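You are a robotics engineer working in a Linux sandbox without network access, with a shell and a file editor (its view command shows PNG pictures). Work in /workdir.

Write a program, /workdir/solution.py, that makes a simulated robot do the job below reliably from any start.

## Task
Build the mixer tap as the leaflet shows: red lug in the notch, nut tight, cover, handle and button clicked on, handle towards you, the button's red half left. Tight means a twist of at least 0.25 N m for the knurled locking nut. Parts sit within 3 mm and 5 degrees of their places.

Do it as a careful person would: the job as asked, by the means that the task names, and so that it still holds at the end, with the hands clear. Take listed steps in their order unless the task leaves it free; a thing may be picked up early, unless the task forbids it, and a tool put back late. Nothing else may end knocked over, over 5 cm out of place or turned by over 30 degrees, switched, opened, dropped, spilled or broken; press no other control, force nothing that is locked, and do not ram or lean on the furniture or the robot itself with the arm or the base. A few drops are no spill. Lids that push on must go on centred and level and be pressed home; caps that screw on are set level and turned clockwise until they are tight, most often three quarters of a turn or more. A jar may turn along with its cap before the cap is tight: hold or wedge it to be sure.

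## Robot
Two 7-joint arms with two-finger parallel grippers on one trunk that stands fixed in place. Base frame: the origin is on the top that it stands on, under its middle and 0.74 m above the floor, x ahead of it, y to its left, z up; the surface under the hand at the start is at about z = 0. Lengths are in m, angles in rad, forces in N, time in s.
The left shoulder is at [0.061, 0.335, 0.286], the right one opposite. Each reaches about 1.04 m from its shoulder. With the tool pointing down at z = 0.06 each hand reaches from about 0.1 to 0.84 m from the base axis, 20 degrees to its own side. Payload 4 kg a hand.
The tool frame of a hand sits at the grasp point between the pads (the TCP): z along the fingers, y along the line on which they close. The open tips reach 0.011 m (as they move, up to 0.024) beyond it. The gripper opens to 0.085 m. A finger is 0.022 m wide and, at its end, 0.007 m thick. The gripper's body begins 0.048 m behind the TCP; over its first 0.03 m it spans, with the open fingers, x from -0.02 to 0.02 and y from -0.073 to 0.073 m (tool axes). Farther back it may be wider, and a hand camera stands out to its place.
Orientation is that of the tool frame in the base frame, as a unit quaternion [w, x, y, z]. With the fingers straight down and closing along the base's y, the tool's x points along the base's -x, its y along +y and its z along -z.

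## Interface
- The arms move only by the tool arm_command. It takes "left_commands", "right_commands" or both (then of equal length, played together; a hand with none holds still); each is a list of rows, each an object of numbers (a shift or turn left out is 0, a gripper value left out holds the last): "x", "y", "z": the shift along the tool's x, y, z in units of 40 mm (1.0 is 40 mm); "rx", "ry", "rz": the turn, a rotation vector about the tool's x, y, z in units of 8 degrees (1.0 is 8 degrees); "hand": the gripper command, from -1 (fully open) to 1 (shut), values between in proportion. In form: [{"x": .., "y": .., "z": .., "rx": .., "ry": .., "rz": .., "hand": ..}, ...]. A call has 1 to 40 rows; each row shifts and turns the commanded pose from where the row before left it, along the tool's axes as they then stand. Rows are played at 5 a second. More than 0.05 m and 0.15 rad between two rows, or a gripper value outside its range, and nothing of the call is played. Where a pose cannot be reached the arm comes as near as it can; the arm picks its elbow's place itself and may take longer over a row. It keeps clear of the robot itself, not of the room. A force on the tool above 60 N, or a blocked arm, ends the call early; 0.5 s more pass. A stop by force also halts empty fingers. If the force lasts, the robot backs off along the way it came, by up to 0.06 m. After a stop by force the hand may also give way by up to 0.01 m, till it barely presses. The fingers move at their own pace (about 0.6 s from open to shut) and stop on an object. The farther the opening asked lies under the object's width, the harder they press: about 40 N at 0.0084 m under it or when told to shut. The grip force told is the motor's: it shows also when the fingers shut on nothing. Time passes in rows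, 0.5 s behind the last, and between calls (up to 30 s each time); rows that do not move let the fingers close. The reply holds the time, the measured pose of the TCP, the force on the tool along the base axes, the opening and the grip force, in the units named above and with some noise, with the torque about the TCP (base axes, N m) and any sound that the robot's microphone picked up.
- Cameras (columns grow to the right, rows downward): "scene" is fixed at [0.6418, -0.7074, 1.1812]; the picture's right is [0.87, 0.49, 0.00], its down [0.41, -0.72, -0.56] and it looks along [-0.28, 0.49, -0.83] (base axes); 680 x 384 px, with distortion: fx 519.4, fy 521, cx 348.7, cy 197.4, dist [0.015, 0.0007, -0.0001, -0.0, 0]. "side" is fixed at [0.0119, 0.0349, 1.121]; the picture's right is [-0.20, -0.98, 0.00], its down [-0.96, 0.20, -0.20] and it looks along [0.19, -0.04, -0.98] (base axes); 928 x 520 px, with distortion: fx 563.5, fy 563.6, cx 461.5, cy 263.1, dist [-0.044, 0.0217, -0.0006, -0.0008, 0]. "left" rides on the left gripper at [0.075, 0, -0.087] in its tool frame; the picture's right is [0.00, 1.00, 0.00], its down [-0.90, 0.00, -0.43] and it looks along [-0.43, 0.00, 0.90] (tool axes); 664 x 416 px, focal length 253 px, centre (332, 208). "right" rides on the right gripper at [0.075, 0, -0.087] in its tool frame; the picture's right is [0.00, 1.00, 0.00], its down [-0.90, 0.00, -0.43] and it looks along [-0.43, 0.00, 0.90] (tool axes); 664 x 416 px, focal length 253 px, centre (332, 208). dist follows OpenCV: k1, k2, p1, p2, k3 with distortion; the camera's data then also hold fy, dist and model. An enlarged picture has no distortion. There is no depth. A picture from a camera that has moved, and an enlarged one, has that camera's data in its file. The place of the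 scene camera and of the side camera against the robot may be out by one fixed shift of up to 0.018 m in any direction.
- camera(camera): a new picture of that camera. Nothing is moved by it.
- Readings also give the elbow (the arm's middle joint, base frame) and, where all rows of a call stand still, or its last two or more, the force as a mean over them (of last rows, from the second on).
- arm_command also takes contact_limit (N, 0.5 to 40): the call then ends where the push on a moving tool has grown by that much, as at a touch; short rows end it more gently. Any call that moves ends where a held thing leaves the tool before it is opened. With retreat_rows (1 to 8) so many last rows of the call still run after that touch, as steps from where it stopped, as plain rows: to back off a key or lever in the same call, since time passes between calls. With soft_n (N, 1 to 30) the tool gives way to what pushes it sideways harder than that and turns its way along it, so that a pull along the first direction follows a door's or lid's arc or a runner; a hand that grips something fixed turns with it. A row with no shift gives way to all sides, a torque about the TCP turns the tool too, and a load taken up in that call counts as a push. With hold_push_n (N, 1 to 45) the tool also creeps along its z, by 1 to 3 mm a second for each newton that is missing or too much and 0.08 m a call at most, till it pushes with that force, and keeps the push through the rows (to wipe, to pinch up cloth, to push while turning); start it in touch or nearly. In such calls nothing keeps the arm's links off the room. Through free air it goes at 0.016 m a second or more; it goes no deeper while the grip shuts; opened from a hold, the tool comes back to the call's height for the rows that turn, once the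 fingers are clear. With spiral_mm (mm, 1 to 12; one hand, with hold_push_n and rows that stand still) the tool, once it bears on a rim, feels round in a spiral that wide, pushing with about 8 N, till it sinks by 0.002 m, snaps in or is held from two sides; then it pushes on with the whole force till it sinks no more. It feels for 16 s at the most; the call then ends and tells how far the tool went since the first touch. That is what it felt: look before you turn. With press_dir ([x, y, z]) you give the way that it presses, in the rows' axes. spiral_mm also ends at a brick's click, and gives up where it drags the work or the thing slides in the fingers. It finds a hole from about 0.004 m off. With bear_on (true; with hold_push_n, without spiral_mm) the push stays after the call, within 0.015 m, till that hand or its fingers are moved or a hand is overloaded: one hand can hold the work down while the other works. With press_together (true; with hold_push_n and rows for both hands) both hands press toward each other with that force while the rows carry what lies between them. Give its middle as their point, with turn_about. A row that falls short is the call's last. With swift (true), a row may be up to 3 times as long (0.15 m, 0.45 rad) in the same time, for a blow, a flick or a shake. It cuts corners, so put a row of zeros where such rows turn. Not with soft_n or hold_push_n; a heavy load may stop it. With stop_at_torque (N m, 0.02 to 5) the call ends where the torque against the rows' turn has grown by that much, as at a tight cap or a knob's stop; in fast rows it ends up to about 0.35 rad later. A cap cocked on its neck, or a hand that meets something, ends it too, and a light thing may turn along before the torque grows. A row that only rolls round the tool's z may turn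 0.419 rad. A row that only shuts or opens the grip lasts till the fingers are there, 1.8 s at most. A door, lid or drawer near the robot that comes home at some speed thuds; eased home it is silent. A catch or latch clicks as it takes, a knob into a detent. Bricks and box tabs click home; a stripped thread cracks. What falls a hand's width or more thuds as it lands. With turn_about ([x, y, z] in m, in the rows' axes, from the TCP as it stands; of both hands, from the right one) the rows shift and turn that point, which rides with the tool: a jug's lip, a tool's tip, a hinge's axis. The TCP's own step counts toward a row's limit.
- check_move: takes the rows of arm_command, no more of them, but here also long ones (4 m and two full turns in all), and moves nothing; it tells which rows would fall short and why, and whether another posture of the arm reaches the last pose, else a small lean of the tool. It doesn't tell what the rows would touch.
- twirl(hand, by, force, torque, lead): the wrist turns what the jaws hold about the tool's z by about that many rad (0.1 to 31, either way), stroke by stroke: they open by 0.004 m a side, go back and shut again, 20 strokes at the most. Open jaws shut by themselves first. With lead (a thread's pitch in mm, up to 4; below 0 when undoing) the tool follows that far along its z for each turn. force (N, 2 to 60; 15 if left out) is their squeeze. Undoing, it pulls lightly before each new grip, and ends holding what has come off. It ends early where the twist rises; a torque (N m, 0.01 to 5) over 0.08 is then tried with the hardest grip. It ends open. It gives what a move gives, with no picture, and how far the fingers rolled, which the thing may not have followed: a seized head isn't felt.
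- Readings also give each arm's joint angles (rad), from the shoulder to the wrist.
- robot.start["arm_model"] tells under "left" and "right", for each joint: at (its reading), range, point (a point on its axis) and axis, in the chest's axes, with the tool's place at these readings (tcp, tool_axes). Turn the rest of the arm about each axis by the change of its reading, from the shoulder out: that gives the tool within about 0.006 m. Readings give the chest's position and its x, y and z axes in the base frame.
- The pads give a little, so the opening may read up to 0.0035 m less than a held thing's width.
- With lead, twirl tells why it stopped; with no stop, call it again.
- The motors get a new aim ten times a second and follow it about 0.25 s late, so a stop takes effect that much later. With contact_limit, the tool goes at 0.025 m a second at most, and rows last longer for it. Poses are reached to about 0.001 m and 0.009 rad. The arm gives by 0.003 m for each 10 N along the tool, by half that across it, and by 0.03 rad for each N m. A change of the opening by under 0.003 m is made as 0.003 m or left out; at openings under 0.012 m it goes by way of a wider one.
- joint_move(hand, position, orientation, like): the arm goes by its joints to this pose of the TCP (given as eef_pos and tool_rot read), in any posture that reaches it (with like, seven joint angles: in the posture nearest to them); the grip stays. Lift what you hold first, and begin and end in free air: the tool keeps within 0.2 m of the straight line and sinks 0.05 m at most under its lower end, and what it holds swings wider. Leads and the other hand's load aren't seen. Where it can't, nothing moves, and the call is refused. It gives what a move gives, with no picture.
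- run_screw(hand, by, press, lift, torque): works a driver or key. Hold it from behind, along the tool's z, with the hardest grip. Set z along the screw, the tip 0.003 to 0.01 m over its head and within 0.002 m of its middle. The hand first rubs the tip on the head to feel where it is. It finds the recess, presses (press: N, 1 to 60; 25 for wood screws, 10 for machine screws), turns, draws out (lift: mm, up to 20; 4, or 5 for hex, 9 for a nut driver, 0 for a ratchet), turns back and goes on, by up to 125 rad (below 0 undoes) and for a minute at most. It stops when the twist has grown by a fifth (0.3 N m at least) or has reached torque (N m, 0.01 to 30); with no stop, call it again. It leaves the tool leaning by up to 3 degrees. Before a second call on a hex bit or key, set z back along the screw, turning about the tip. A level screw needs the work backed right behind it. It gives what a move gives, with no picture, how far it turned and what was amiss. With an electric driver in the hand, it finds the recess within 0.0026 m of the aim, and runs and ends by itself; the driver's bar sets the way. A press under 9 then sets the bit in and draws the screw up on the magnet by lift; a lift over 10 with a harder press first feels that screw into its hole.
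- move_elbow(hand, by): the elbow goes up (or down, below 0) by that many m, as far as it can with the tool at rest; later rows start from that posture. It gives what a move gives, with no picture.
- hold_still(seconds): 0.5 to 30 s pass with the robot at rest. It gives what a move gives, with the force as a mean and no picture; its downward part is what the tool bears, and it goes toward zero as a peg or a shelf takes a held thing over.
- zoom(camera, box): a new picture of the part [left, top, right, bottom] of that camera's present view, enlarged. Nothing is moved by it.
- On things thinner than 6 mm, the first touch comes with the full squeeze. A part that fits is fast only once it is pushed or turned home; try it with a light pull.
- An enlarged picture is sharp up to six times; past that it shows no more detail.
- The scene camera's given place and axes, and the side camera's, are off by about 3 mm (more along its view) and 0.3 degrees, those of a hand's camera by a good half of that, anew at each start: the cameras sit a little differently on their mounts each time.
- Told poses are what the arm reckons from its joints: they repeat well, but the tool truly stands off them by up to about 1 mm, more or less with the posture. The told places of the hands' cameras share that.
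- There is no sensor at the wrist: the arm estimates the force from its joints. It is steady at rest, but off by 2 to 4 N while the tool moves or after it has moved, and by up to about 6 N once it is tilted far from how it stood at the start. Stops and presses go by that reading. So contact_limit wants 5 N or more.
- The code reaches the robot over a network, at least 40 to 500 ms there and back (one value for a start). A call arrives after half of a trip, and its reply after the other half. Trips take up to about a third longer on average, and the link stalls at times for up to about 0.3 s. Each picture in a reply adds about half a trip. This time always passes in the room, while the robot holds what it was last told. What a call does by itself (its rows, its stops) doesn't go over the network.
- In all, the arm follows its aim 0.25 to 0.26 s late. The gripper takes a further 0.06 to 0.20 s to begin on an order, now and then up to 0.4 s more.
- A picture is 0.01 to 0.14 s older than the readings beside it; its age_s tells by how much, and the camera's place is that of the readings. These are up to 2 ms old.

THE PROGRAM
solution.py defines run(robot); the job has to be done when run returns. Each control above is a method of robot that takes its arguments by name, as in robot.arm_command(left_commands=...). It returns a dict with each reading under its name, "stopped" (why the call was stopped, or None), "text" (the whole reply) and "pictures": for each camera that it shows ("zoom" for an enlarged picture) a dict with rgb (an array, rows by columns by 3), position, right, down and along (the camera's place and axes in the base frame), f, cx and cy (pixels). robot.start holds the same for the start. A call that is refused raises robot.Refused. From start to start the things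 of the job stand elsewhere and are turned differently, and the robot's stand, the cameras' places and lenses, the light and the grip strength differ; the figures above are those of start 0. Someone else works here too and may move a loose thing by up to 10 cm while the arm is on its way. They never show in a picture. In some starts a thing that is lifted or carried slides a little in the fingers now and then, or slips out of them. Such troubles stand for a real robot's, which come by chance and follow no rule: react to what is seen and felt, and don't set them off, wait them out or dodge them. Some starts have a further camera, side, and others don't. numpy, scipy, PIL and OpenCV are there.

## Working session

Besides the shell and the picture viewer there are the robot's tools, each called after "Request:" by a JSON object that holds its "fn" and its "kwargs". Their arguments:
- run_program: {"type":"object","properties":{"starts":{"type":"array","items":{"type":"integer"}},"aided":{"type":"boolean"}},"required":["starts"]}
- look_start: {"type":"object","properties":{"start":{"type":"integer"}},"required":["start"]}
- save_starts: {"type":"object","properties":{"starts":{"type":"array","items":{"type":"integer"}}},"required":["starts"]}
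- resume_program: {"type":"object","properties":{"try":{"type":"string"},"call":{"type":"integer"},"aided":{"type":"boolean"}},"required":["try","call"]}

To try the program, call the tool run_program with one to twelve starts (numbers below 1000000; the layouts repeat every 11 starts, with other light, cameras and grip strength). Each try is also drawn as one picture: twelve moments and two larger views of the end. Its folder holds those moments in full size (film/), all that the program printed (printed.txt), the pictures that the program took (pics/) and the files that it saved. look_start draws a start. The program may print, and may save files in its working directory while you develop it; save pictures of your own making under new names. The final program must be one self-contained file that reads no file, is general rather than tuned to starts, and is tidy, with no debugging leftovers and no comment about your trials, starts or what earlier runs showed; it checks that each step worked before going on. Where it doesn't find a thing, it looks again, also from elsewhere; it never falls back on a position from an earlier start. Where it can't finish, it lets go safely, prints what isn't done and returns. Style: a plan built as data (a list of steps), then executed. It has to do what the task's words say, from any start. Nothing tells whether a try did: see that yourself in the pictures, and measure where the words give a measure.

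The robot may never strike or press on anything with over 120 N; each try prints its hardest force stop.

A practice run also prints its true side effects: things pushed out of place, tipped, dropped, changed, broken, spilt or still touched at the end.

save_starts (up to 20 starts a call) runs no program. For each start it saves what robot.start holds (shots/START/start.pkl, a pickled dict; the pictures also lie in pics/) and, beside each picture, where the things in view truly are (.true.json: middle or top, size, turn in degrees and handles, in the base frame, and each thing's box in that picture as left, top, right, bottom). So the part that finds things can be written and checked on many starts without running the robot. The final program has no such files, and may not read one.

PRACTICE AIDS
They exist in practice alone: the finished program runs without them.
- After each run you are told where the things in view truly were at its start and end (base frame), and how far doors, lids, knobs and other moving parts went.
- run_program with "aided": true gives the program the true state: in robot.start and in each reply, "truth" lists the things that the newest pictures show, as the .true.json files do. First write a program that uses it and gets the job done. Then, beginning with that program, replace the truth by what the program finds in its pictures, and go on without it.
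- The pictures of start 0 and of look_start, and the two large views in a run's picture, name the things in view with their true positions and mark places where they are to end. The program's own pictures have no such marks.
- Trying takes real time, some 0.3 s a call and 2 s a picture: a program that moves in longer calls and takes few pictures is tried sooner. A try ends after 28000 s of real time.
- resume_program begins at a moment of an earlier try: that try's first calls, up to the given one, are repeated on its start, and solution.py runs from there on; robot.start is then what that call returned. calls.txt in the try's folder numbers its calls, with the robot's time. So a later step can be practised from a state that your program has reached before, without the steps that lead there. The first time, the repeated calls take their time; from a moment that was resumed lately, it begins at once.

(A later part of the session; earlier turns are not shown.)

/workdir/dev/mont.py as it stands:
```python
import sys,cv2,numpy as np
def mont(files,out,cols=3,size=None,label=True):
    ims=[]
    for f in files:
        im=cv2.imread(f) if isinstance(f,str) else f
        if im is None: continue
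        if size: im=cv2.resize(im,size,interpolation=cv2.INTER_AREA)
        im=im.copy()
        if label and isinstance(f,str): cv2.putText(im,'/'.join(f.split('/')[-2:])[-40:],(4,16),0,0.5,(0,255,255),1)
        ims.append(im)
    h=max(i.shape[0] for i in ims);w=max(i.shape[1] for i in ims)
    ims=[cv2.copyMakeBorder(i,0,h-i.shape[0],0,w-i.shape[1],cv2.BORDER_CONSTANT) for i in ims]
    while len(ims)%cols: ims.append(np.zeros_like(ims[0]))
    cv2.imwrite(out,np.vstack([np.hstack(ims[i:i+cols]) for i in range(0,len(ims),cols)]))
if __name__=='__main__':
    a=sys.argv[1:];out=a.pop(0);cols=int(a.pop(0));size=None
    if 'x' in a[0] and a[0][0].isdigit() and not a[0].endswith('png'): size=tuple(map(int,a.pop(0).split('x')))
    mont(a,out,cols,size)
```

View /workdir/my/m.png

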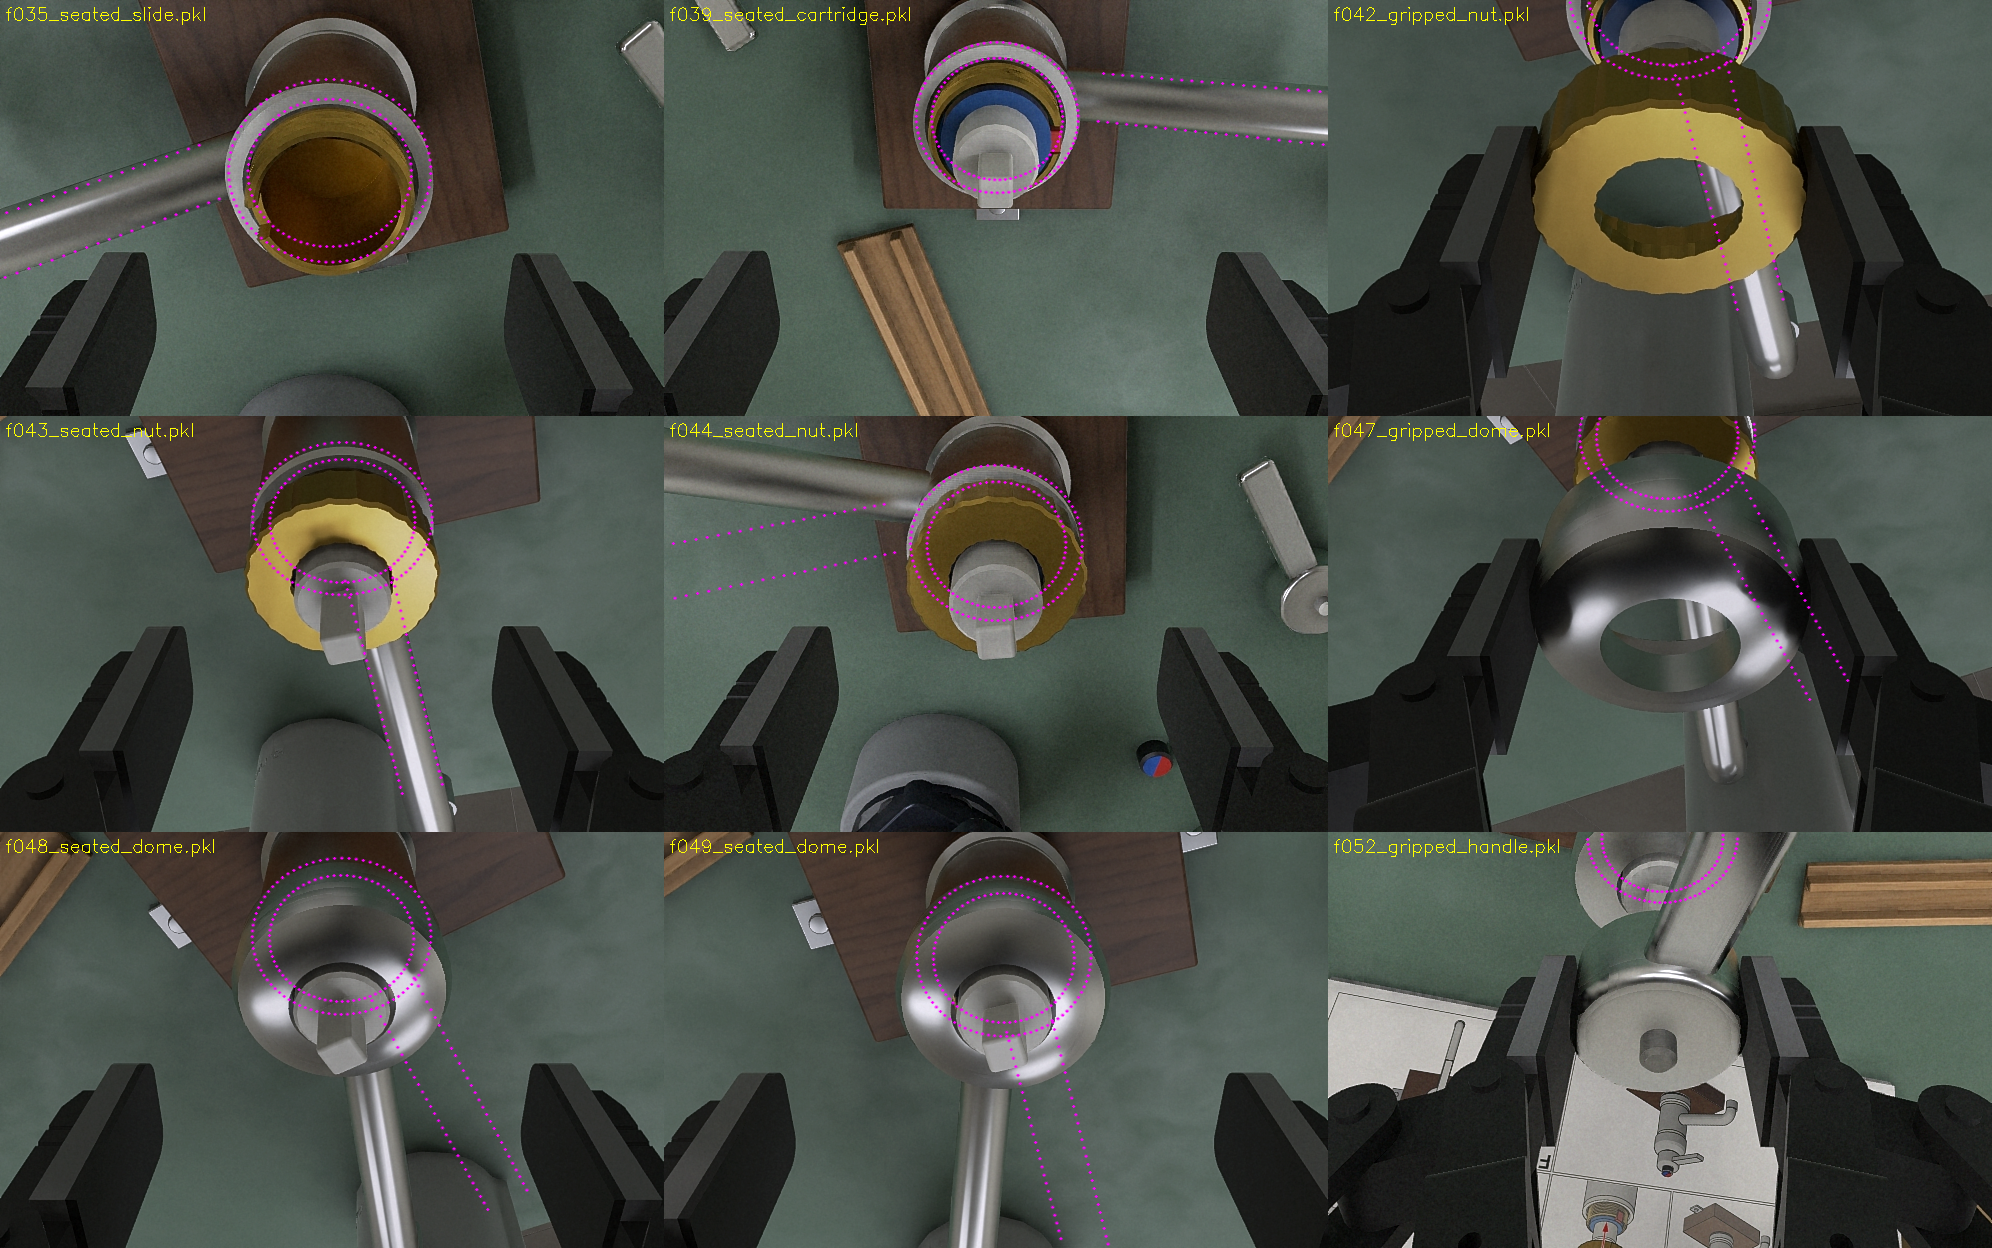

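```bash
cd /workdir && sed -n '/=== 12 /,/lower to/p' runs/027_start5/printed.txt | cut -c1-200 | grep -v "^      "; sed -n '/=== 7 /,/=== 8/p' runs/027_start9/printed.txt | cut -c1-330| grep -v "^      "
```

```text
=== 12 button clicked on, red half left (call 304, t 592, real 316)
   #305 t594 l arm_c4  p[256.1   0.3 290.3] F[ 0.4 -0.9  1.7] w85.3 
   #307 t598 l joint0  p[ 354.9 -187.8  289.3] F[ 0.1 -0.5  0.7] w85.3 
  take left cost 0.26 yaw -158 lean 0 swivel 0.00
   #308 t599 l arm_c1 [0.15] p[ 354.9 -187.7  289.6] F[ 0.1 -0.5  0.8] w36.4 
   #309 t600 l arm_c6  p[ 355.1 -188.2   96.4] F[ 0.6 -0.3  3.5] w36.4 
    f056_lying_button q 1.00 xyz [ 352.12 -183.01   -0.15] head 128.8 z [-0.  0.] | d [-2.3  5.  -0.1] 1.7deg
   #311 t602 l arm_c3  p[ 352.3 -182.6   38.8] F[-0.5 -0.5  1.6] w36.4 
   #312 t603 l arm_c1  p[ 352.4 -182.8   39.6] F[-0.6 -0.6  1.6] w36.4 
    f057_still_button q 0.07 d [ 0.1 -0.  -0.1]
   #314 t606 l arm_c10  p[ 351.7 -183.2  290.2] F[ 0.3  0.1 -0.1] w36.4 
   #316 t608 l joint0  p[ 352.  -183.3  289.8] F[ 0.8 -1.1  0.5] w36.4 
  take left cost 0.23 yaw -141 lean 0 swivel 0.00
   #317 t608 l arm_c1 [0.15] p[ 352.  -183.3  289.8] F[ 0.8 -1.1  0.5] w36.4 
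   #318 t610 l arm_c6  p[ 352.1 -183.3   95.6] F[ 0.3 -1.1  1.9] w36.4 
    f058_lying_button q 0.00 xyz [ 358.94 -192.65   -0.15] head 50.6 z [0. 0.] | d [ 6.8 -9.6 -0. ] 78.2deg
   #320 t613 l arm_c8  p[ 351.8 -182.3  289.7] F[1. 0. 1.] w36.4 
   #321 t616 l joint0  p[111.9  35.4 370.1] F[ 1.1 -1.9  2.1] w36.4 
   #323 t618 r joint0  p[ 352.5 -182.7  359.8] F[-0.6  0.3 -1.1] w84.7 
  take right cost 0.04 yaw -27 lean 0 swivel -0.00
  search: xyz [255.36  -0.11   0.23] head 179.9 z [0. 0.] 
   #332 t624 r joint0  p[ 372.6 -100.8  289.8] F[ 0.1  0.  -1.9] w84.7 
  take right cost 0.20 yaw 37 lean 0 swivel -0.00
   #333 t625 r arm_c1 [0.15] p[ 372.4 -100.1  289.9] F[ 0.4 -0.5 -2.4] w36.4 
   #334 t627 r arm_c6  p[ 372.2 -100.7   95.4] F[-1.1  0.6  0.1] w36.4 
    f059_lying_button q 1.02 xyz [ 372.16 -100.52    0.  ] head 128.9 z [0. 0.] | d [-0.2 -0.2  0. ] 2.1deg
   #336 t628 r arm_c3  p[ 372.1 -100.4   39. ] F[-0.1  0.9 -0.1] w36.0 
   #337 t629 r arm_c1  p[ 371.9 -100.2   40.2] F[ 0.   1.3 -0.4] w36.4 
    f060_still_button q 0.92 d [ 0.1 -0.3 -0.2]
   #339 t631 r arm_c4 {'contact_limit': 6} p[ 372.  -100.9   25.2] F[ 0.   0.6 -0.8] w36.4 
   #340 t632 r arm_c1 [0.81] p[ 372.  -100.9   25.4] F[-0.2  0.8 -0.7] w20.1 
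   #341 t634 r arm_c5  p[ 371.8 -100.5   60.7] F[-0.2  1.9 -2.5] w20.1 
   #342 t636 r arm_c10  p[ 372.5 -100.9  289.8] F[-1.1  1.1 -2.6] w20.1 
   #343 t638 l joint0  p[ 89.6 163.  369.6] F[ 1.4 -0.7  0.9] w36.4 
   #345 t642 r joint0  p[254.1  -0.1 289.9] F[-0.2 -0.2 -3.1] w16.0 
  take right cost 0.06 yaw 0 lean 0 swivel -0.00
   #346 t643 r arm_c4  p[254.1  -0.8 207.1] F[-1.1 -0.4 -1. ] w16.0 
    f061_gripped_button q 0.21 xyz [253.09  -0.19 186.85] head 89.9 z [ 0.6 -0.1] | d [-1.3  0.4  5.1] 0.5deg
button clicked on, red half left: the button isn't clear to see in the fingers
   #348 t645 r arm_c4  p[254.   -0.6 290. ] F[-0.3  0.3 -4.8] w15.6 
   #350 t646 r joint0  p[254.   -0.5 289.5] F[-0.3  0.3 -4.6] w15.6 
  take right cost 0.02 yaw 0 lean 0 swivel -0.00
   #351 t647 r arm_c4  p[254.   -0.2 207.8] F[-2.  -1.2 -1.6] w15.6 
    f062_gripped_button q 0.18 xyz [252.54   0.09 186.57] head 89.9 z [ 3.6 -0.1] | d [-1.8  0.1  4.2] 3.5deg
button clicked on, red half left: the button isn't clear to see in the fingers
   #353 t649 r arm_c4  p[254.   -0.7 290.8] F[-1.3  0.4 -3. ] w15.6 
   #355 t652 r joint0  p[ 373.7 -150.7  289.6] F[-2.5  1.6  0.2] w15.6 
  take right cost 0.87 yaw -30 lean 0 swivel -0.00
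   #356 t654 r arm_c10  p[ 373.8 -149.6   44.4] F[-0.3  0.6 -0.5] w15.6 
   #357 t658 r arm_c13 {'contact_limit': 6} p[ 373.8 -149.4   22.5] F[ 0.5  2.1 -0.3] w15.6 stopped in row 13 (right hand): TOUCH
   #358 t659 r arm_c1 [0.15] p[ 373.8 -149.4   22.8] F[ 0.2  1.9 -0.3] w36.4 
   #359 t660 r arm_c2  p[ 374.  -149.6   63.1] F[-0.5 -0.1 -1.5] w36.4 
   #360 t663 r arm_c10  p[ 373.3 -151.   290.1] F[-0.4  0.1 -2.5] w36.4 
   #362 t664 r joint0  p[ 374.3 -149.9  290.5] F[ 0.4 -1.3 -2.4] w36.4 
  take right cost 0.14 yaw -45 lean 0 swivel -0.00
   #363 t665 r arm_c1 [0.15] p[ 374.1 -149.8  290.1] F[ 0.5 -1.2 -2.4] w36.4 
   #364 t667 r arm_c6  p[ 374.1 -149.7   95.9] F[-0.3 -0.5 -0.7] w36.4 
    f063_lying_button q 1.01 xyz [ 368.99 -152.56   -0.08] head 57.5 z [ 0. -0.] | d [-5.3 -2.6 -0.1] 2.5deg
   #366 t668 r arm_c3  p[ 368.5 -152.6   39.6] F[ 0.7  2.1 -1.5] w36.4 
    f064_still_button q 0.92 d [ 0.1  0.3 -0.1]
   #368 t670 r arm_c4 {'contact_limit': 6} p[ 368.7 -152.3   25.1] F[-1.2  2.2 -2. ] w36.4 
   #369 t671 r arm_c1 [0.81] p[ 368.6 -152.3   25. ] F[-1.   2.3 -2. ] w20.1 
   #370 t672 r arm_c5  p[ 368.5 -152.4   60.6] F[-1.4  2.1 -1.3] w20.1 
   #371 t675 r arm_c10  p[ 369.  -152.5  289.5] F[-0.5  1.5 -0.9] w20.1 
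   #373 t677 r joint0  p[253.9   0.6 290.2] F[ 0.3  0.7 -0.9] w20.1 
  take right cost 0.05 yaw -15 lean 0 swivel -0.00
   #374 t679 r arm_c4  p[253.9  -0.4 207.1] F[ 0.2  1.  -1.1] w20.1 
    f065_gripped_button q 0.76 xyz [253.66  -0.33 181.61] head 90.1 z [-0.2 -0.1] | d [-0.7  0.  -0.4] 0.1deg
   #376 t680 r arm_c1  p[255.3  -0.7 195.7] F[ 0.9  0.9 -1.4] w20.1 
   #377 t683 r arm_c8 {'contact_limit': 7} p[254.8   0.4 183.1] F[-1.9  2.6 -3.6] w20.1 heard: snap stopped in row 8 (right hand): TOUCH
  lower to 155.3 -> 157.5
=== 7 upper slide ring on (call 158, t 310, real 186)
   #159 t312 l arm_c5  p[259.4 -97.3 290.8] F[ 0.5  0.9 -0.5] w68.0 
   #160 t317 l joint0  p[341.5 433.  370.3] F[ 0.6 -0.4 -0.6] w68.0 
   #162 t324 r joint0  p[189.6 190.4 289.9] F[ 0.7 -1.7 -0.5] w68.8 
  take right cost 0.92 yaw 102 lean 0 swivel -0.00
   #163 t325 r arm_c1 [-0.6] p[189.8 190.2 290. ] F[ 0.6 -1.6 -0.6] w68.8 
   #164 t327 r arm_c6  p[190.1 190.4  98.5] F[ 0.3 -1.5  0.3] w68.8 
    f031_lying_slide q 0.00 xyz [191.93 185.16   0.28] head 102.2 z [-0.  0.] | d [ 2.2 -5.1  0.4] 0.0deg
    f032_lying_slide q 0.77 xyz [190.9  189.06  13.64] head 104.5 z [-0. -0.] | d [ 1.2 -1.2 -0.3] 2.3deg
   #166 t329 r arm_c3  p[190.8 188.6  42.6] F[-0.4 -1.1  1.5] w68.8 
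    f033_still_slide q 0.72 d [-0.1 -0.2 -0.3]
   #168 t331 r arm_c4 {'contact_limit': 6} p[191.1 189.   28.2] F[-0.3 -0.8  1. ] w68.8 
   #169 t333 r arm_c1 [0.06] p[191.1 189.2  28.2] F[-0.2 -0.8  1.1] w50.0 
   #170 t334 r arm_c5  p[190.7 189.1  63.4] F[-0.6 -1.5  1. ] w50.0 
   #171 t337 r arm_c10  p[190.4 189.  290.5] F[-1.  -0.1  0.6] w50.0 
   #173 t340 r joint0  p[ 254.6 -100.2  290.1] F[ 1.8 -0.3  2.5] w50.0 
  take right cost 0.30 yaw 105 lean 0 swivel -0.00
   #174 t342 r arm_c6  p[ 254.5 -100.2  149.2] F[-0.5  1.1  0.5] w50.0 
    f034_gripped_slide q 0.76 xyz [ 254.32 -100.55  142.  ] head 105.0 z [ 0.2 -0.3] | d [ 0.  -0.2  7.4] 0.3deg
   #176 t344 r arm_c1  p[ 254.5 -100.3  129.8] F[ 1.  -0.4  0.6] w50.0 
   #177 t345 r arm_c1  p[254.9 -98.8 129.7] F[ 1.2 -0.9  0.8] w50.0 
    f035_gripped_slide q 0.77 xyz [254.5  -99.51 122.26] head 105.0 z [0.2 0.3] | d [-0.2 -0.3 -0.2] 0.1deg
   #179 t347 r arm_c1  p[254.9 -98.9 129.7] F[ 1.2 -0.7  0.8] w50.0 
   #180 t350 r arm_c8 {'contact_limit': 7} p[255.1 -98.8 122.2] F[-0.4 -1.3  2.2] w50.0 stopped in row 8 (right hand): TOUCH
  lower to 109.0 -> 115.2
   #181 t367 r arm_c2 {'hold_push_n': 7, 'spiral_mm': 4, 'press_dir': [0.00841720183073139, 0.0010926752733189105, 0.9999639777382421]} p[254.9 -99.8 122.1] F[-2.2 -0.7  7.5] w50.0 the right tool went since the first touch: [-0.0003, -0.0012, 0.0001]
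upper slide ring on: the slide ring doesn't go on
   #182 t369 r arm_c7  p[ 255.1 -100.8  287. ] F[ 0.5 -0.3  0.2] w50.0 
   #184 t373 r joint0  p[255.4 -99.6 289.8] F[0.  0.5 1.3] w50.0 
  take right cost 0.34 yaw 45 lean 0 swivel -0.00
   #185 t375 r arm_c6  p[255.  -99.5 141.6] F[-0.5 -0.4  0.9] w50.0 
    f036_gripped_slide q 0.76 xyz [ 253.57 -100.26  134.76] head 45.5 z [-1.7 -1.9] | d [-0.6 -0.7  0.6] 2.6deg
   #187 t377 r arm_c1  p[256.3 -98.9 129.2] F[ 1.  -0.9  2. ] w50.0 
   #188 t380 r arm_c8 {'contact_limit': 7} p[256.3 -98.8 122.7] F[-0.4 -1.1  1.5] w50.0 stopped in row 7 (right hand): TOUCH
  lower to 109.0 -> 116.4
   #189 t397 r arm_c2 {'hold_push_n': 7, 'spiral_mm': 4, 'press_dir': [0.04719963369597166, -0.0042828778859938695, 0.9988762944108648]} p[254.7 -99.2 122.8] F[ 3.3 -4.   8.7] w50.0 the right tool went since the first touch: [-0.0017, -0.0004, 0.0]
upper slide ring on: the slide ring doesn't go on
   #190 t399 r arm_c7  p[253.  -99.3 287.2] F[-0.2  0.4  1.2] w50.0 
   #192 t402 r joint0  p[283.5  81.5 290.1] F[ 0.2 -0.9  0. ] w50.0 
  take right cost 1.25 yaw 60 lean 3 swivel -0.00
   #193 t405 r arm_c11  p[284.2  80.5  26.4] F[ 0.4 -0.6  1.9] w50.0 
   #194 t407 r arm_c13 {'contact_limit': 6} p[284.5  81.3  21.8] F[ 0.9 -0.6  3.1] w50.0 stopped in row 5 (right hand): TOUCH
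   #195 t408 r arm_c1 [-0.6] p[284.5  81.2  21.7] F[0.8 0.  2. ] w68.0 
   #196 t409 r arm_c2  p[285.1  82.6  61.5] F[ 0.5 -1.2  1.8] w68.0 
   #197 t412 r arm_c10  p[284.7  81.7 290.1] F[-0.9 -0.4  1.2] w68.0 
   #198 t415 r joint0  p[  99.5 -104.   370.1] F[1.  0.9 1.6] w68.0 
   #200 t419 l joint0  p[283.1  79.6 289.4] F[2.3 0.8 0.1] w68.0 
  take left cost 0.36 yaw -45 lean 0 swivel 0.00
   #201 t420 l arm_c1 [-0.6] p[283.3  79.7 289.8] F[2.3 0.8 0.2] w68.0 
   #202 t422 l arm_c6  p[283.   79.5  90.4] F[ 2.3 -1.9  0.5] w68.0 
    f037_lying_slide q 0.85 xyz [284.55  80.89   0.13] head 60.0 z [ 0. -0.] | d [1.4 1.  0.1] 0.0deg
    f038_lying_slide q 0.00 xyz [291.87  77.94  13.72] head 123.2 z [-0.  0.] | d [ 8.8 -1.9 -0.3] 63.2deg
   #204 t424 l arm_c4  p[283.9  81.2  28.9] F[ 1.3 -0.9  1.7] w68.0 
   #205 t426 l arm_c1  p[284.1  81.   29.3] F[ 1.3 -0.9  1.7] w68.0 
    f039_still_slide q 0.85 d [-0.1 -0.2 -0.1]
   #207 t428 l arm_c7 {'contact_limit': 6} p[284.9  80.8  17.2] F[ 0.4 -0.2  1.5] w68.0 
   #208 t430 l arm_c1 [0.06] p[286.   80.7  21.1] F[1.4 1.5 9.6] w52.0 
   #209 t431 l arm_c5  p[284.6  80.6  52.8] F[ 2.6 -1.1 -0.9] w52.0 
   #210 t434 l arm_c10  p[284.5  81.4 290.6] F[ 1.3  0.3 -1.6] w52.0 
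   #211 t436 r joint0  p[  30.6 -163.   369.9] F[0.5 0.2 1.8] w68.0 
   #213 t440 l joint0  p[256.6 -98.8 289.9] F[1.6 0.8 0.3] w51.6 
  take left cost 0.09 yaw -15 lean 0 swivel 0.00
   #214 t442 l arm_c6  p[257.1 -98.7 156.2] F[1.5 0.8 0.9] w51.6 
    f040_gripped_slide q 0.77 xyz [257.18 -97.27 134.89] head 90.4 z [-0. -0.] | d [ 1.4  2.  -0.3] 0.0deg
   #216 t444 l arm_c1  p[ 255.6 -100.3  144.4] F[1.6 0.7 1.8] w51.6 
    f041_gripped_slide q 0.79 xyz [256.01 -99.08 123.27] head 90.3 z [ 0. -0.] | d [ 0.3 -0.2  0.2] 0.0deg
   #218 t445 l arm_c1  p[ 254.7 -100.6  144.6] F[1.4 0.6 1.8] w51.6 
   #219 t448 l arm_c7 {'contact_limit': 7} p[ 255.  -100.6  130.2] F[1.6 1.  1.9] w51.6 
  lower to 109.0 -> 109.1
   #220 t449 l arm_c3 {'contact_limit': 12} p[ 255.5 -100.5  122.7] F[3.  1.6 5.8] w51.6 
  lower to 99.5 -> 101.6
   #221 t451 l arm_c1 [-0.6] p[ 255.4 -100.3  122.7] F[2.4 1.  1.3] w68.4 
   #222 t452 l arm_c2  p[ 255.5 -100.4  169.3] F[ 1.1 -1.5 -0.8] w68.4 
    f042_seated_slide q 0.88 xyz [254.54 -99.37 102.39] head -179.9 z [-1.4 -0. ] | d [-0.9 -0.2  0.9] 1.4deg
  inspect slide ring 0.9 mm -0.0 deg
=== 8 cartridge in, its red lug in the notch (call 223, t 452, real 249)
```

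```bash
cd /workdir && sed -n '/=== 2 /,/=== 3/p' runs/027_start10/printed.txt | cut -c1-200 | grep -v "^      "; grep -B7 -A22 "the part slipped" runs/027_start10/printed.txt | cut -c1-220;  grep -B7 -A12 "the part slipped" runs/027_start0/printed.txt | cut -c1-220
```

```text
=== 2 gasket on the body (call 73, t 108, real 130)
   #75 t112 l joint0  p[271.6 588.3 289.8] F[-1.5  2.3 -0.3] w85.1 
  take left cost 1.22 yaw 106 lean 16 swivel 0.00
   #76 t113 l arm_c1 [0.6] p[272.1 587.3 289.7] F[-1.8  3.5  0. ] w17.3 
   #77 t115 l arm_c6  p[271.6 587.3 107.6] F[0.1 3.2 0.7] w17.3 
    f011_lying_gasket q 0.00 xyz [252.04 552.03  -0.05] head -59.0 z [-0.  0.] | d [-3.5 -8.8  0.1] 0.0deg
    f012_lying_gasket q 0.73 xyz [253.18 561.9   13.94] head 118.5 z [-0. -0.] | d [-2.4  1.1  0.1] 177.5deg
   #79 t117 l arm_c4  p[274.4 571.9  47.8] F[-0.3  1.1  0.8] w17.3 
    f013_still_gasket q 0.63 d [-0.  -0.3 -0.2]
   #81 t119 l arm_c6 {'contact_limit': 6} p[275.  570.2  40.2] F[0.5 1.7 0.7] w17.3 stopped in row 6 (left hand): TOUCH
   #82 t120 l arm_c1 [1.0] p[275.2 570.2  40.7] F[1.2 1.6 2. ] w6.8 
   #83 t122 l arm_c5  p[274.7 570.3  74.9] F[0.  2.1 0.3] w5.9 
   #84 t124 l arm_c9  p[273.4 569.7 289.9] F[0.  2.7 0.4] w5.9 
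   #85 t125 r arm_c2  p[251.8 204.2 290.5] F[0.  0.8 0.7] w85.1 
   #86 t128 r joint0  p[ 290.2 -137.7  370.1] F[0.7 0.8 1.2] w85.1 
   #88 t133 l joint0  p[250.7 176.7 290.3] F[ 0.7  1.5 -1.1] w5.9 
  take left cost 0.25 yaw -15 lean 16 swivel 0.00
   #89 t135 l arm_c6  p[250.1 176.2 161.8] F[0.  2.9 0. ] w5.9 
    f014_gripped_gasket q 0.33 xyz [259.91 201.21 131.82] head 179.9 z [-8.3  2.4] | d [ 6.6  1.7 -3.2] 8.8deg
gasket on the body: the gasket isn't clear to see in the fingers
   #91 t137 l arm_c6  p[250.2 176.8 290.4] F[ 0.6  0.7 -1.9] w5.9 
   #93 t138 l joint0  p[250.5 176.7 289.9] F[ 0.6  0.4 -1.5] w5.9 
  take left cost 0.18 yaw -15 lean 16 swivel 0.00
   #94 t140 l arm_c6  p[250.1 176.6 161.6] F[ 0.7  0.7 -0.4] w5.9 
    f015_gripped_gasket q 0.22 xyz [259.31 199.17 130.54] head 179.7 z [-1.8  0.6] | d [ 6.  -0.7 -4.3] 2.1deg
gasket on the body: the gasket isn't clear to see in the fingers
   #96 t142 l arm_c6  p[250.8 177.2 290.3] F[ 0.4  3.1 -2.6] w5.9 
   #97 t145 r joint0  p[ 230.3 -330.1  369.9] F[0.  0.7 0.6] w85.1 
   #99 t148 l joint0  p[159.8 -33.4 290.2] F[-1.   4.3 -0.1] w5.9 
  take left cost 1.27 yaw -15 lean 16 swivel 0.00
   #100 t150 l arm_c10  p[159.4 -33.6  45.7] F[-1.8  0.7  0.5] w5.9 
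   #101 t153 l arm_c13 {'contact_limit': 6} p[160.3 -33.9  30.1] F[1.1 1.6 1.8] w5.9 stopped in row 11 (left hand): TOUCH
   #102 t154 l arm_c1 [0.6] p[160.3 -33.8  30.1] F[1.  1.7 1. ] w16.7 
   #103 t155 l arm_c2  p[170.8 -35.9  68.8] F[ 1.   2.9 -2. ] w16.7 
   #104 t158 l arm_c9  p[170.6 -35.7 290. ] F[ 1.2  1.5 -2. ] w16.7 
   #105 t162 l joint0  p[219.7 272.3 369.6] F[-2.3  0.8 -0.9] w16.7 
   #107 t166 r joint0  p[179.6   6.2 289.8] F[0.7 0.2 1.5] w85.1 
  take right cost 0.32 yaw 135 lean 0 swivel -0.00
   #108 t167 r arm_c1 [0.6] p[179.5   6.  289.9] F[0.8 0.2 1.7] w16.7 
   #109 t169 r arm_c6  p[179.6   5.4  94.3] F[ 1.  -0.6  0.1] w16.7 
    f016_lying_gasket q 0.72 xyz [173.28 -12.68   0.03] head 180.0 z [-0.  0.] | d [ 9.9 -2.6  0. ] 0.0deg
    f017_lying_gasket q 0.00 xyz [171.07  -9.37  13.9 ] head -33.3 z [-0.  0.] | d [ 7.7  0.7 -0.1] 146.7deg
   #111 t171 r arm_c4  p[189.4   3.2  32.3] F[-0.2  0.1  0.7] w16.7 
    f018_still_gasket q 0.68 d [-0.5 -0.  -0.1]
   #113 t173 r arm_c6 {'contact_limit': 6} p[189.5   3.4  24.3] F[0.2 0.2 1.8] w16.7 stopped in row 6 (right hand): TOUCH
   #114 t174 r arm_c1 [1.0] p[189.5   3.5  24.4] F[0.1 0.4 1.3] w8.8 
   #115 t176 r arm_c5  p[189.1   3.8  59.1] F[ 0.1  0.4 -0.1] w8.8 
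   #116 t179 r arm_c10  p[189.3   3.1 290.5] F[0.2 0.1 0.7] w8.8 
   #117 t181 l joint0  p[342.2 432.5 369.7] F[ 0.7  2.7 -0.9] w16.7 
   #119 t185 r joint0  p[277.9 193.9 289.9] F[ 0.7 -0.4 -0.1] w8.8 
  take right cost 0.21 yaw 75 lean 0 swivel -0.00
   #120 t187 r arm_c6  p[278.2 193.9 159.7] F[-0.3  0.3  1.2] w8.8 
    f019_gripped_gasket q 0.57 xyz [257.02 199.62 135.84] head 119.8 z [-0.1  0.2] | d [ 0.9 -0.3  0.6] 0.2deg
   #122 t188 r arm_c1  p[277.1 194.1 147.2] F[0.3 0.1 1.1] w8.8 
   #123 t191 r arm_c8 {'contact_limit': 6} p[277.2 194.5 142.3] F[ 0.1 -0.8  5.2] w8.8 
  lower to 115.5 -> 118.2
   #124 t192 r arm_c1 [0.6] p[278.  194.5 142.1] F[ 1.  -0.9  4.9] w16.7 
   #125 t193 r arm_c2  p[276.9 194.1 167.6] F[ 0.2 -0.2 -0.1] w16.7 
   #126 t195 r arm_c1 [-1.0] p[276.9 194.1 168.1] F[ 0.5 -0.6  0.3] w85.1 
    f020_seated_gasket q 0.73 xyz [255.74 199.99  29.77] head 179.9 z [-0.2 -0.1] | d [-0.   0.  -0.5] 0.3deg
  inspect gasket -0.5 mm 0.0 deg
=== 3 plinth ring on the gasket (call 127, t 195, real 164)
   #199 t314 r arm_c2  p[171.  224.3  75.4] F[0.8 0.2 1.1] w68.4 
   #200 t315 r arm_c1  p[171.9 223.7  76.4] F[1.  0.3 0.6] w68.4 
    f034_still_spout q 0.75 d [0.4 0.1 0. ]
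   #202 t318 r arm_c9 {'contact_limit': 6} p[166.7 227.7  42.1] F[ 0.6 -0.4  0.8] w68.4 
   #203 t319 r arm_c1 [0.06] p[166.6 227.7  41.9] F[ 0.6 -0.4  0.6] w50.4 
   #204 t320 r arm_c5  p[166.5 227.7  77.9] F[ 0.3 -0.8 -2.2] w50.4 
   #205 t322 r arm_c9  p[167.1 227.4 184.6] F[ 0.8 -0.7  0.3] w40.3 stopped in row 5 (right hand): the held thing left the tool; the commanded pose is now the measured one
spout on: the part slipped out of the fingers
   #206 t323 r arm_c1 [-0.6] p[167.1 227.7 184.7] F[ 0.7 -0.6  0.8] w68.4 
   #207 t325 r arm_c5  p[166.9 227.  289.8] F[-0.6  0.3  0.6] w68.4 
   #208 t327 r joint0  p[112.2 -35.  370.2] F[-0.5 -0.2  0.1] w68.4 
   #210 t333 l joint0  p[163.7 229.9 359.6] F[0.6 3.1 0.6] w68.8 
  take left cost 0.10 yaw 55 lean 0 swivel 0.00
   #211 t334 l arm_c1 [-1.0] p[163.7 229.9 359.6] F[0.6 3.1 0.6] w85.1 
  search: xyz [254.79 199.81   0.17] head 179.7 z [0. 0.] 
      spout 5.4 xyz [164.16 268.88   5.94] head -80.9 z [  1.5 -13.2]
      slide ring 14 xyz [300.31 487.81  13.95] head 122.1 z [0. 0.]
      cartridge 0 xyz [ 74.64 448.37  -0.02] head -159.3 z [-0. -0.]
      nut 0 xyz [110.05 104.95  -0.03] head -0.0 z [-0. -0.]
      dome cover 0 xyz [288.69  10.11   0.04] head 0.0 z [-0.  0.]
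      handle 0 xyz [363.5  146.15   0.04] head 38.8 z [-0.  0.]
      button 0 xyz [418.89  72.42  -0.01] head 29.9 z [-0.  0.]
   #219 t344 l joint0  p[190.7 439.6 369.8] F[-0.8  2.2  2.2] w85.1 
   #221 t346 r joint0  p[176.5 231.9 289.5] F[ 0.  -1.4  1. ] w68.4 
  take right cost 1.48 yaw 131 lean 22 swivel -0.00
   #222 t347 r arm_c1 [-0.6] p[176.4 231.7 289.7] F[ 0.  -1.4  1. ] w68.4 
   #223 t349 r arm_c6  p[177.2 232.  110.8] F[ 0.5 -0.4  0.4] w68.4 
    f035_lying_spout q 0.64 xyz [166.26 260.7    1.52] head -81.5 z [ 0.8 -3.5] | d [ 2.1 -8.3  0.5] 1.7deg
    f036_lying_spout q 0.67 xyz [164.41 267.66   5.07] head -80.2 z [  2.7 -12.1] | d [ 0.3 -1.2 -0.9] 1.8deg
   #225 t350 r arm_c2  p[173.5 245.   76.8] F[ 0.8 -1.1  0.6] w68.4 
--
    f051_lying_nut q 0.65 xyz [111.01 104.33  -0.16] head 0.0 z [-0. -0.] | d [ 1.  -0.6 -0.1] 0.0deg
   #297 t450 r arm_c3  p[110.7 104.6  39.4] F[-0.2  0.8  0.1] w64.8 
    f052_still_nut q 0.68 d [0.1 0.1 0. ]
   #299 t452 r arm_c5 {'contact_limit': 6} p[110.9 104.6  23.5] F[-0.2  1.4  0.8] w64.8 
   #300 t453 r arm_c1 [0.12] p[110.9 104.6  23.5] F[-0.4  1.2  0.6] w49.1 
   #301 t455 r arm_c5  p[110.9 104.7  58.6] F[-0.5  0.5 -0.4] w49.1 
   #302 t457 r arm_c10  p[111.2 104.2 232.4] F[ 0.3  0.4 -0.5] w38.0 heard: thud stopped in row 8 (right hand): the held thing left the tool; the commanded pose is now the measured one
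nut tight: the part slipped out of the fingers
   #303 t458 r arm_c1 [-0.54] p[111.2 104.6 232. ] F[ 0.6  0.3 -0.5] w66.1 
   #304 t460 r arm_c3  p[110.6 103.7 290.3] F[-1.5  0.9 -0.8] w66.1 
   #306 t461 r joint0  p[111.2 104.7 360.4] F[-0.1 -0.1 -0.9] w66.1 
  take right cost 0.02 yaw 43 lean 0 swivel -0.00
   #307 t462 r arm_c1 [-1.0] p[111.2 104.6 359.9] F[-0.2 -0.2 -0.6] w84.8 
  search: xyz [254.79 199.81   0.17] head 179.7 z [0. 0.] 
      nut 0 xyz [ 68.04 128.37  -0.04] head -0.0 z [-0. -0.]
      dome cover 0 xyz [290.85  10.22   0.07] head 0.0 z [-0.  0.]
      handle 0 xyz [363.5  146.15   0.04] head 38.8 z [-0.  0.]
      button 0 xyz [418.89  72.42  -0.01] head 29.9 z [-0.  0.]
   #315 t467 l arm_c4  p[268.1 200.2 290.7] F[ 1.7  1.2 -0.6] w84.8 
   #316 t469 l joint0  p[342.4 227.3 370.5] F[-1.5  2.  -1. ] w84.8 
   #318 t474 r joint0  p[ 67.9 128.2 289.8] F[-0.2  0.7  1.1] w84.8 
  take right cost 0.35 yaw 120 lean 0 swivel -0.00
   #319 t475 r arm_c1 [-0.54] p[ 68.  128.2 289.9] F[-0.2  0.7  1.1] w66.1 
   #320 t477 r arm_c6  p[ 68.4 127.9  93.5] F[-0.2 -0.8  0.1] w66.1 
    f053_lying_nut q 0.57 xyz [ 67.87 128.67   0.09] head -0.0 z [-0.  0.] | d [-0.2  0.3  0.1] 0.0deg
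   #322 t478 r arm_c3  p[ 67.7 128.   39.7] F[0.1 1.  0.7] w66.1 
   #323 t479 r arm_c1  p[ 67.7 128.3  40.4] F[0.1 1.  0.9] w66.1 
    f054_still_nut q 0.63 d [-0.4  0.1  0.2]
   #325 t481 r arm_c5 {'contact_limit': 6} p[ 67.6 128.7  23.1] F[-0.7  0.4  0.6] w66.1 
   #326 t482 r arm_c1 [0.12] p[ 67.6 128.8  23.3] F[-0.6  0.7  0.8] w49.7 
    f052_lying_handle q 0.66 xyz [ 171.64 -264.95   -0.02] head -18.0 z [ 0. -0.] | d [-0.5 -0.6  0. ] 0.1deg
   #290 t578 l arm_c3  p[ 180.8 -263.4   56. ] F[ 0.5 -2.3  0. ] w56.4 
    f053_still_handle q 0.58 d [0.2 0.1 0.2]
   #292 t581 l arm_c8 {'contact_limit': 6} p[ 175.7 -264.8   27.6] F[-0.1 -1.   0.3] w56.4 
   #293 t582 l arm_c1 [0.34] p[ 175.9 -264.7   27.6] F[-0.3 -1.5  0.4] w39.2 
   #294 t584 l arm_c5  p[ 175.8 -264.1   62.5] F[-1.1 -1.  -2.7] w39.2 
   #295 t586 l arm_c10  p[ 176.  -264.5  135.6] F[-1.5 -2.7 -1.5] w28.4 stopped in row 4 (left hand): the held thing left the tool; the commanded pose is now the measured one
handle clicked on, towards the robot: the part slipped out of the fingers
   #296 t587 l arm_c1 [-0.32] p[ 176.1 -264.7  135.8] F[-1.4 -2.7 -1.4] w56.4 
   #297 t589 l arm_c7  p[ 176.  -263.5  290.8] F[-0.7 -1.8 -2.3] w56.4 
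   #298 t592 l joint0  p[289.9 137.  370.6] F[ 0.7 -1.2 -1.6] w56.4 
   #300 t598 r joint0  p[ 171.6 -264.4  360.5] F[ 1.3 -0.8 -0.5] w85.3 
  take right cost 0.09 yaw -57 lean 0 swivel -0.00
  search: xyz [ 254.97 -100.8     0.21] head 180.0 z [0. 0.] 
      handle 0 xyz [ 166.44 -223.9    -0.06] head -27.7 z [-0.  0.]
      button 0 xyz [ 341.63 -293.38    0.  ] head 41.4 z [0. 0.]
   #308 t605 r joint0  p[ 341.7 -432.8  369.9] F[-0.1 -0.1 -0.5] w85.3 
   #310 t608 l joint0  p[ 166.4 -224.4  290. ] F[0.5 0.  2. ] w56.4 
  take left cost 0.39 yaw -58 lean 0 swivel 0.00
   #311 t609 l arm_c1 [-0.32] p[ 166.6 -224.1  290. ] F[ 0.5 -0.1  2.1] w56.4 
```

```bash
cd /workdir && python3 dev/mont.py my/m.png 3 runs/027_start10/f013*.jpg runs/027_start10/f014*.jpg runs/027_start10/f015*.jpg runs/027_start5/f061*.jpg runs/027_start9/f033*.jpg runs/027_start9/f034*.jpg
```

```text
(no output)
```

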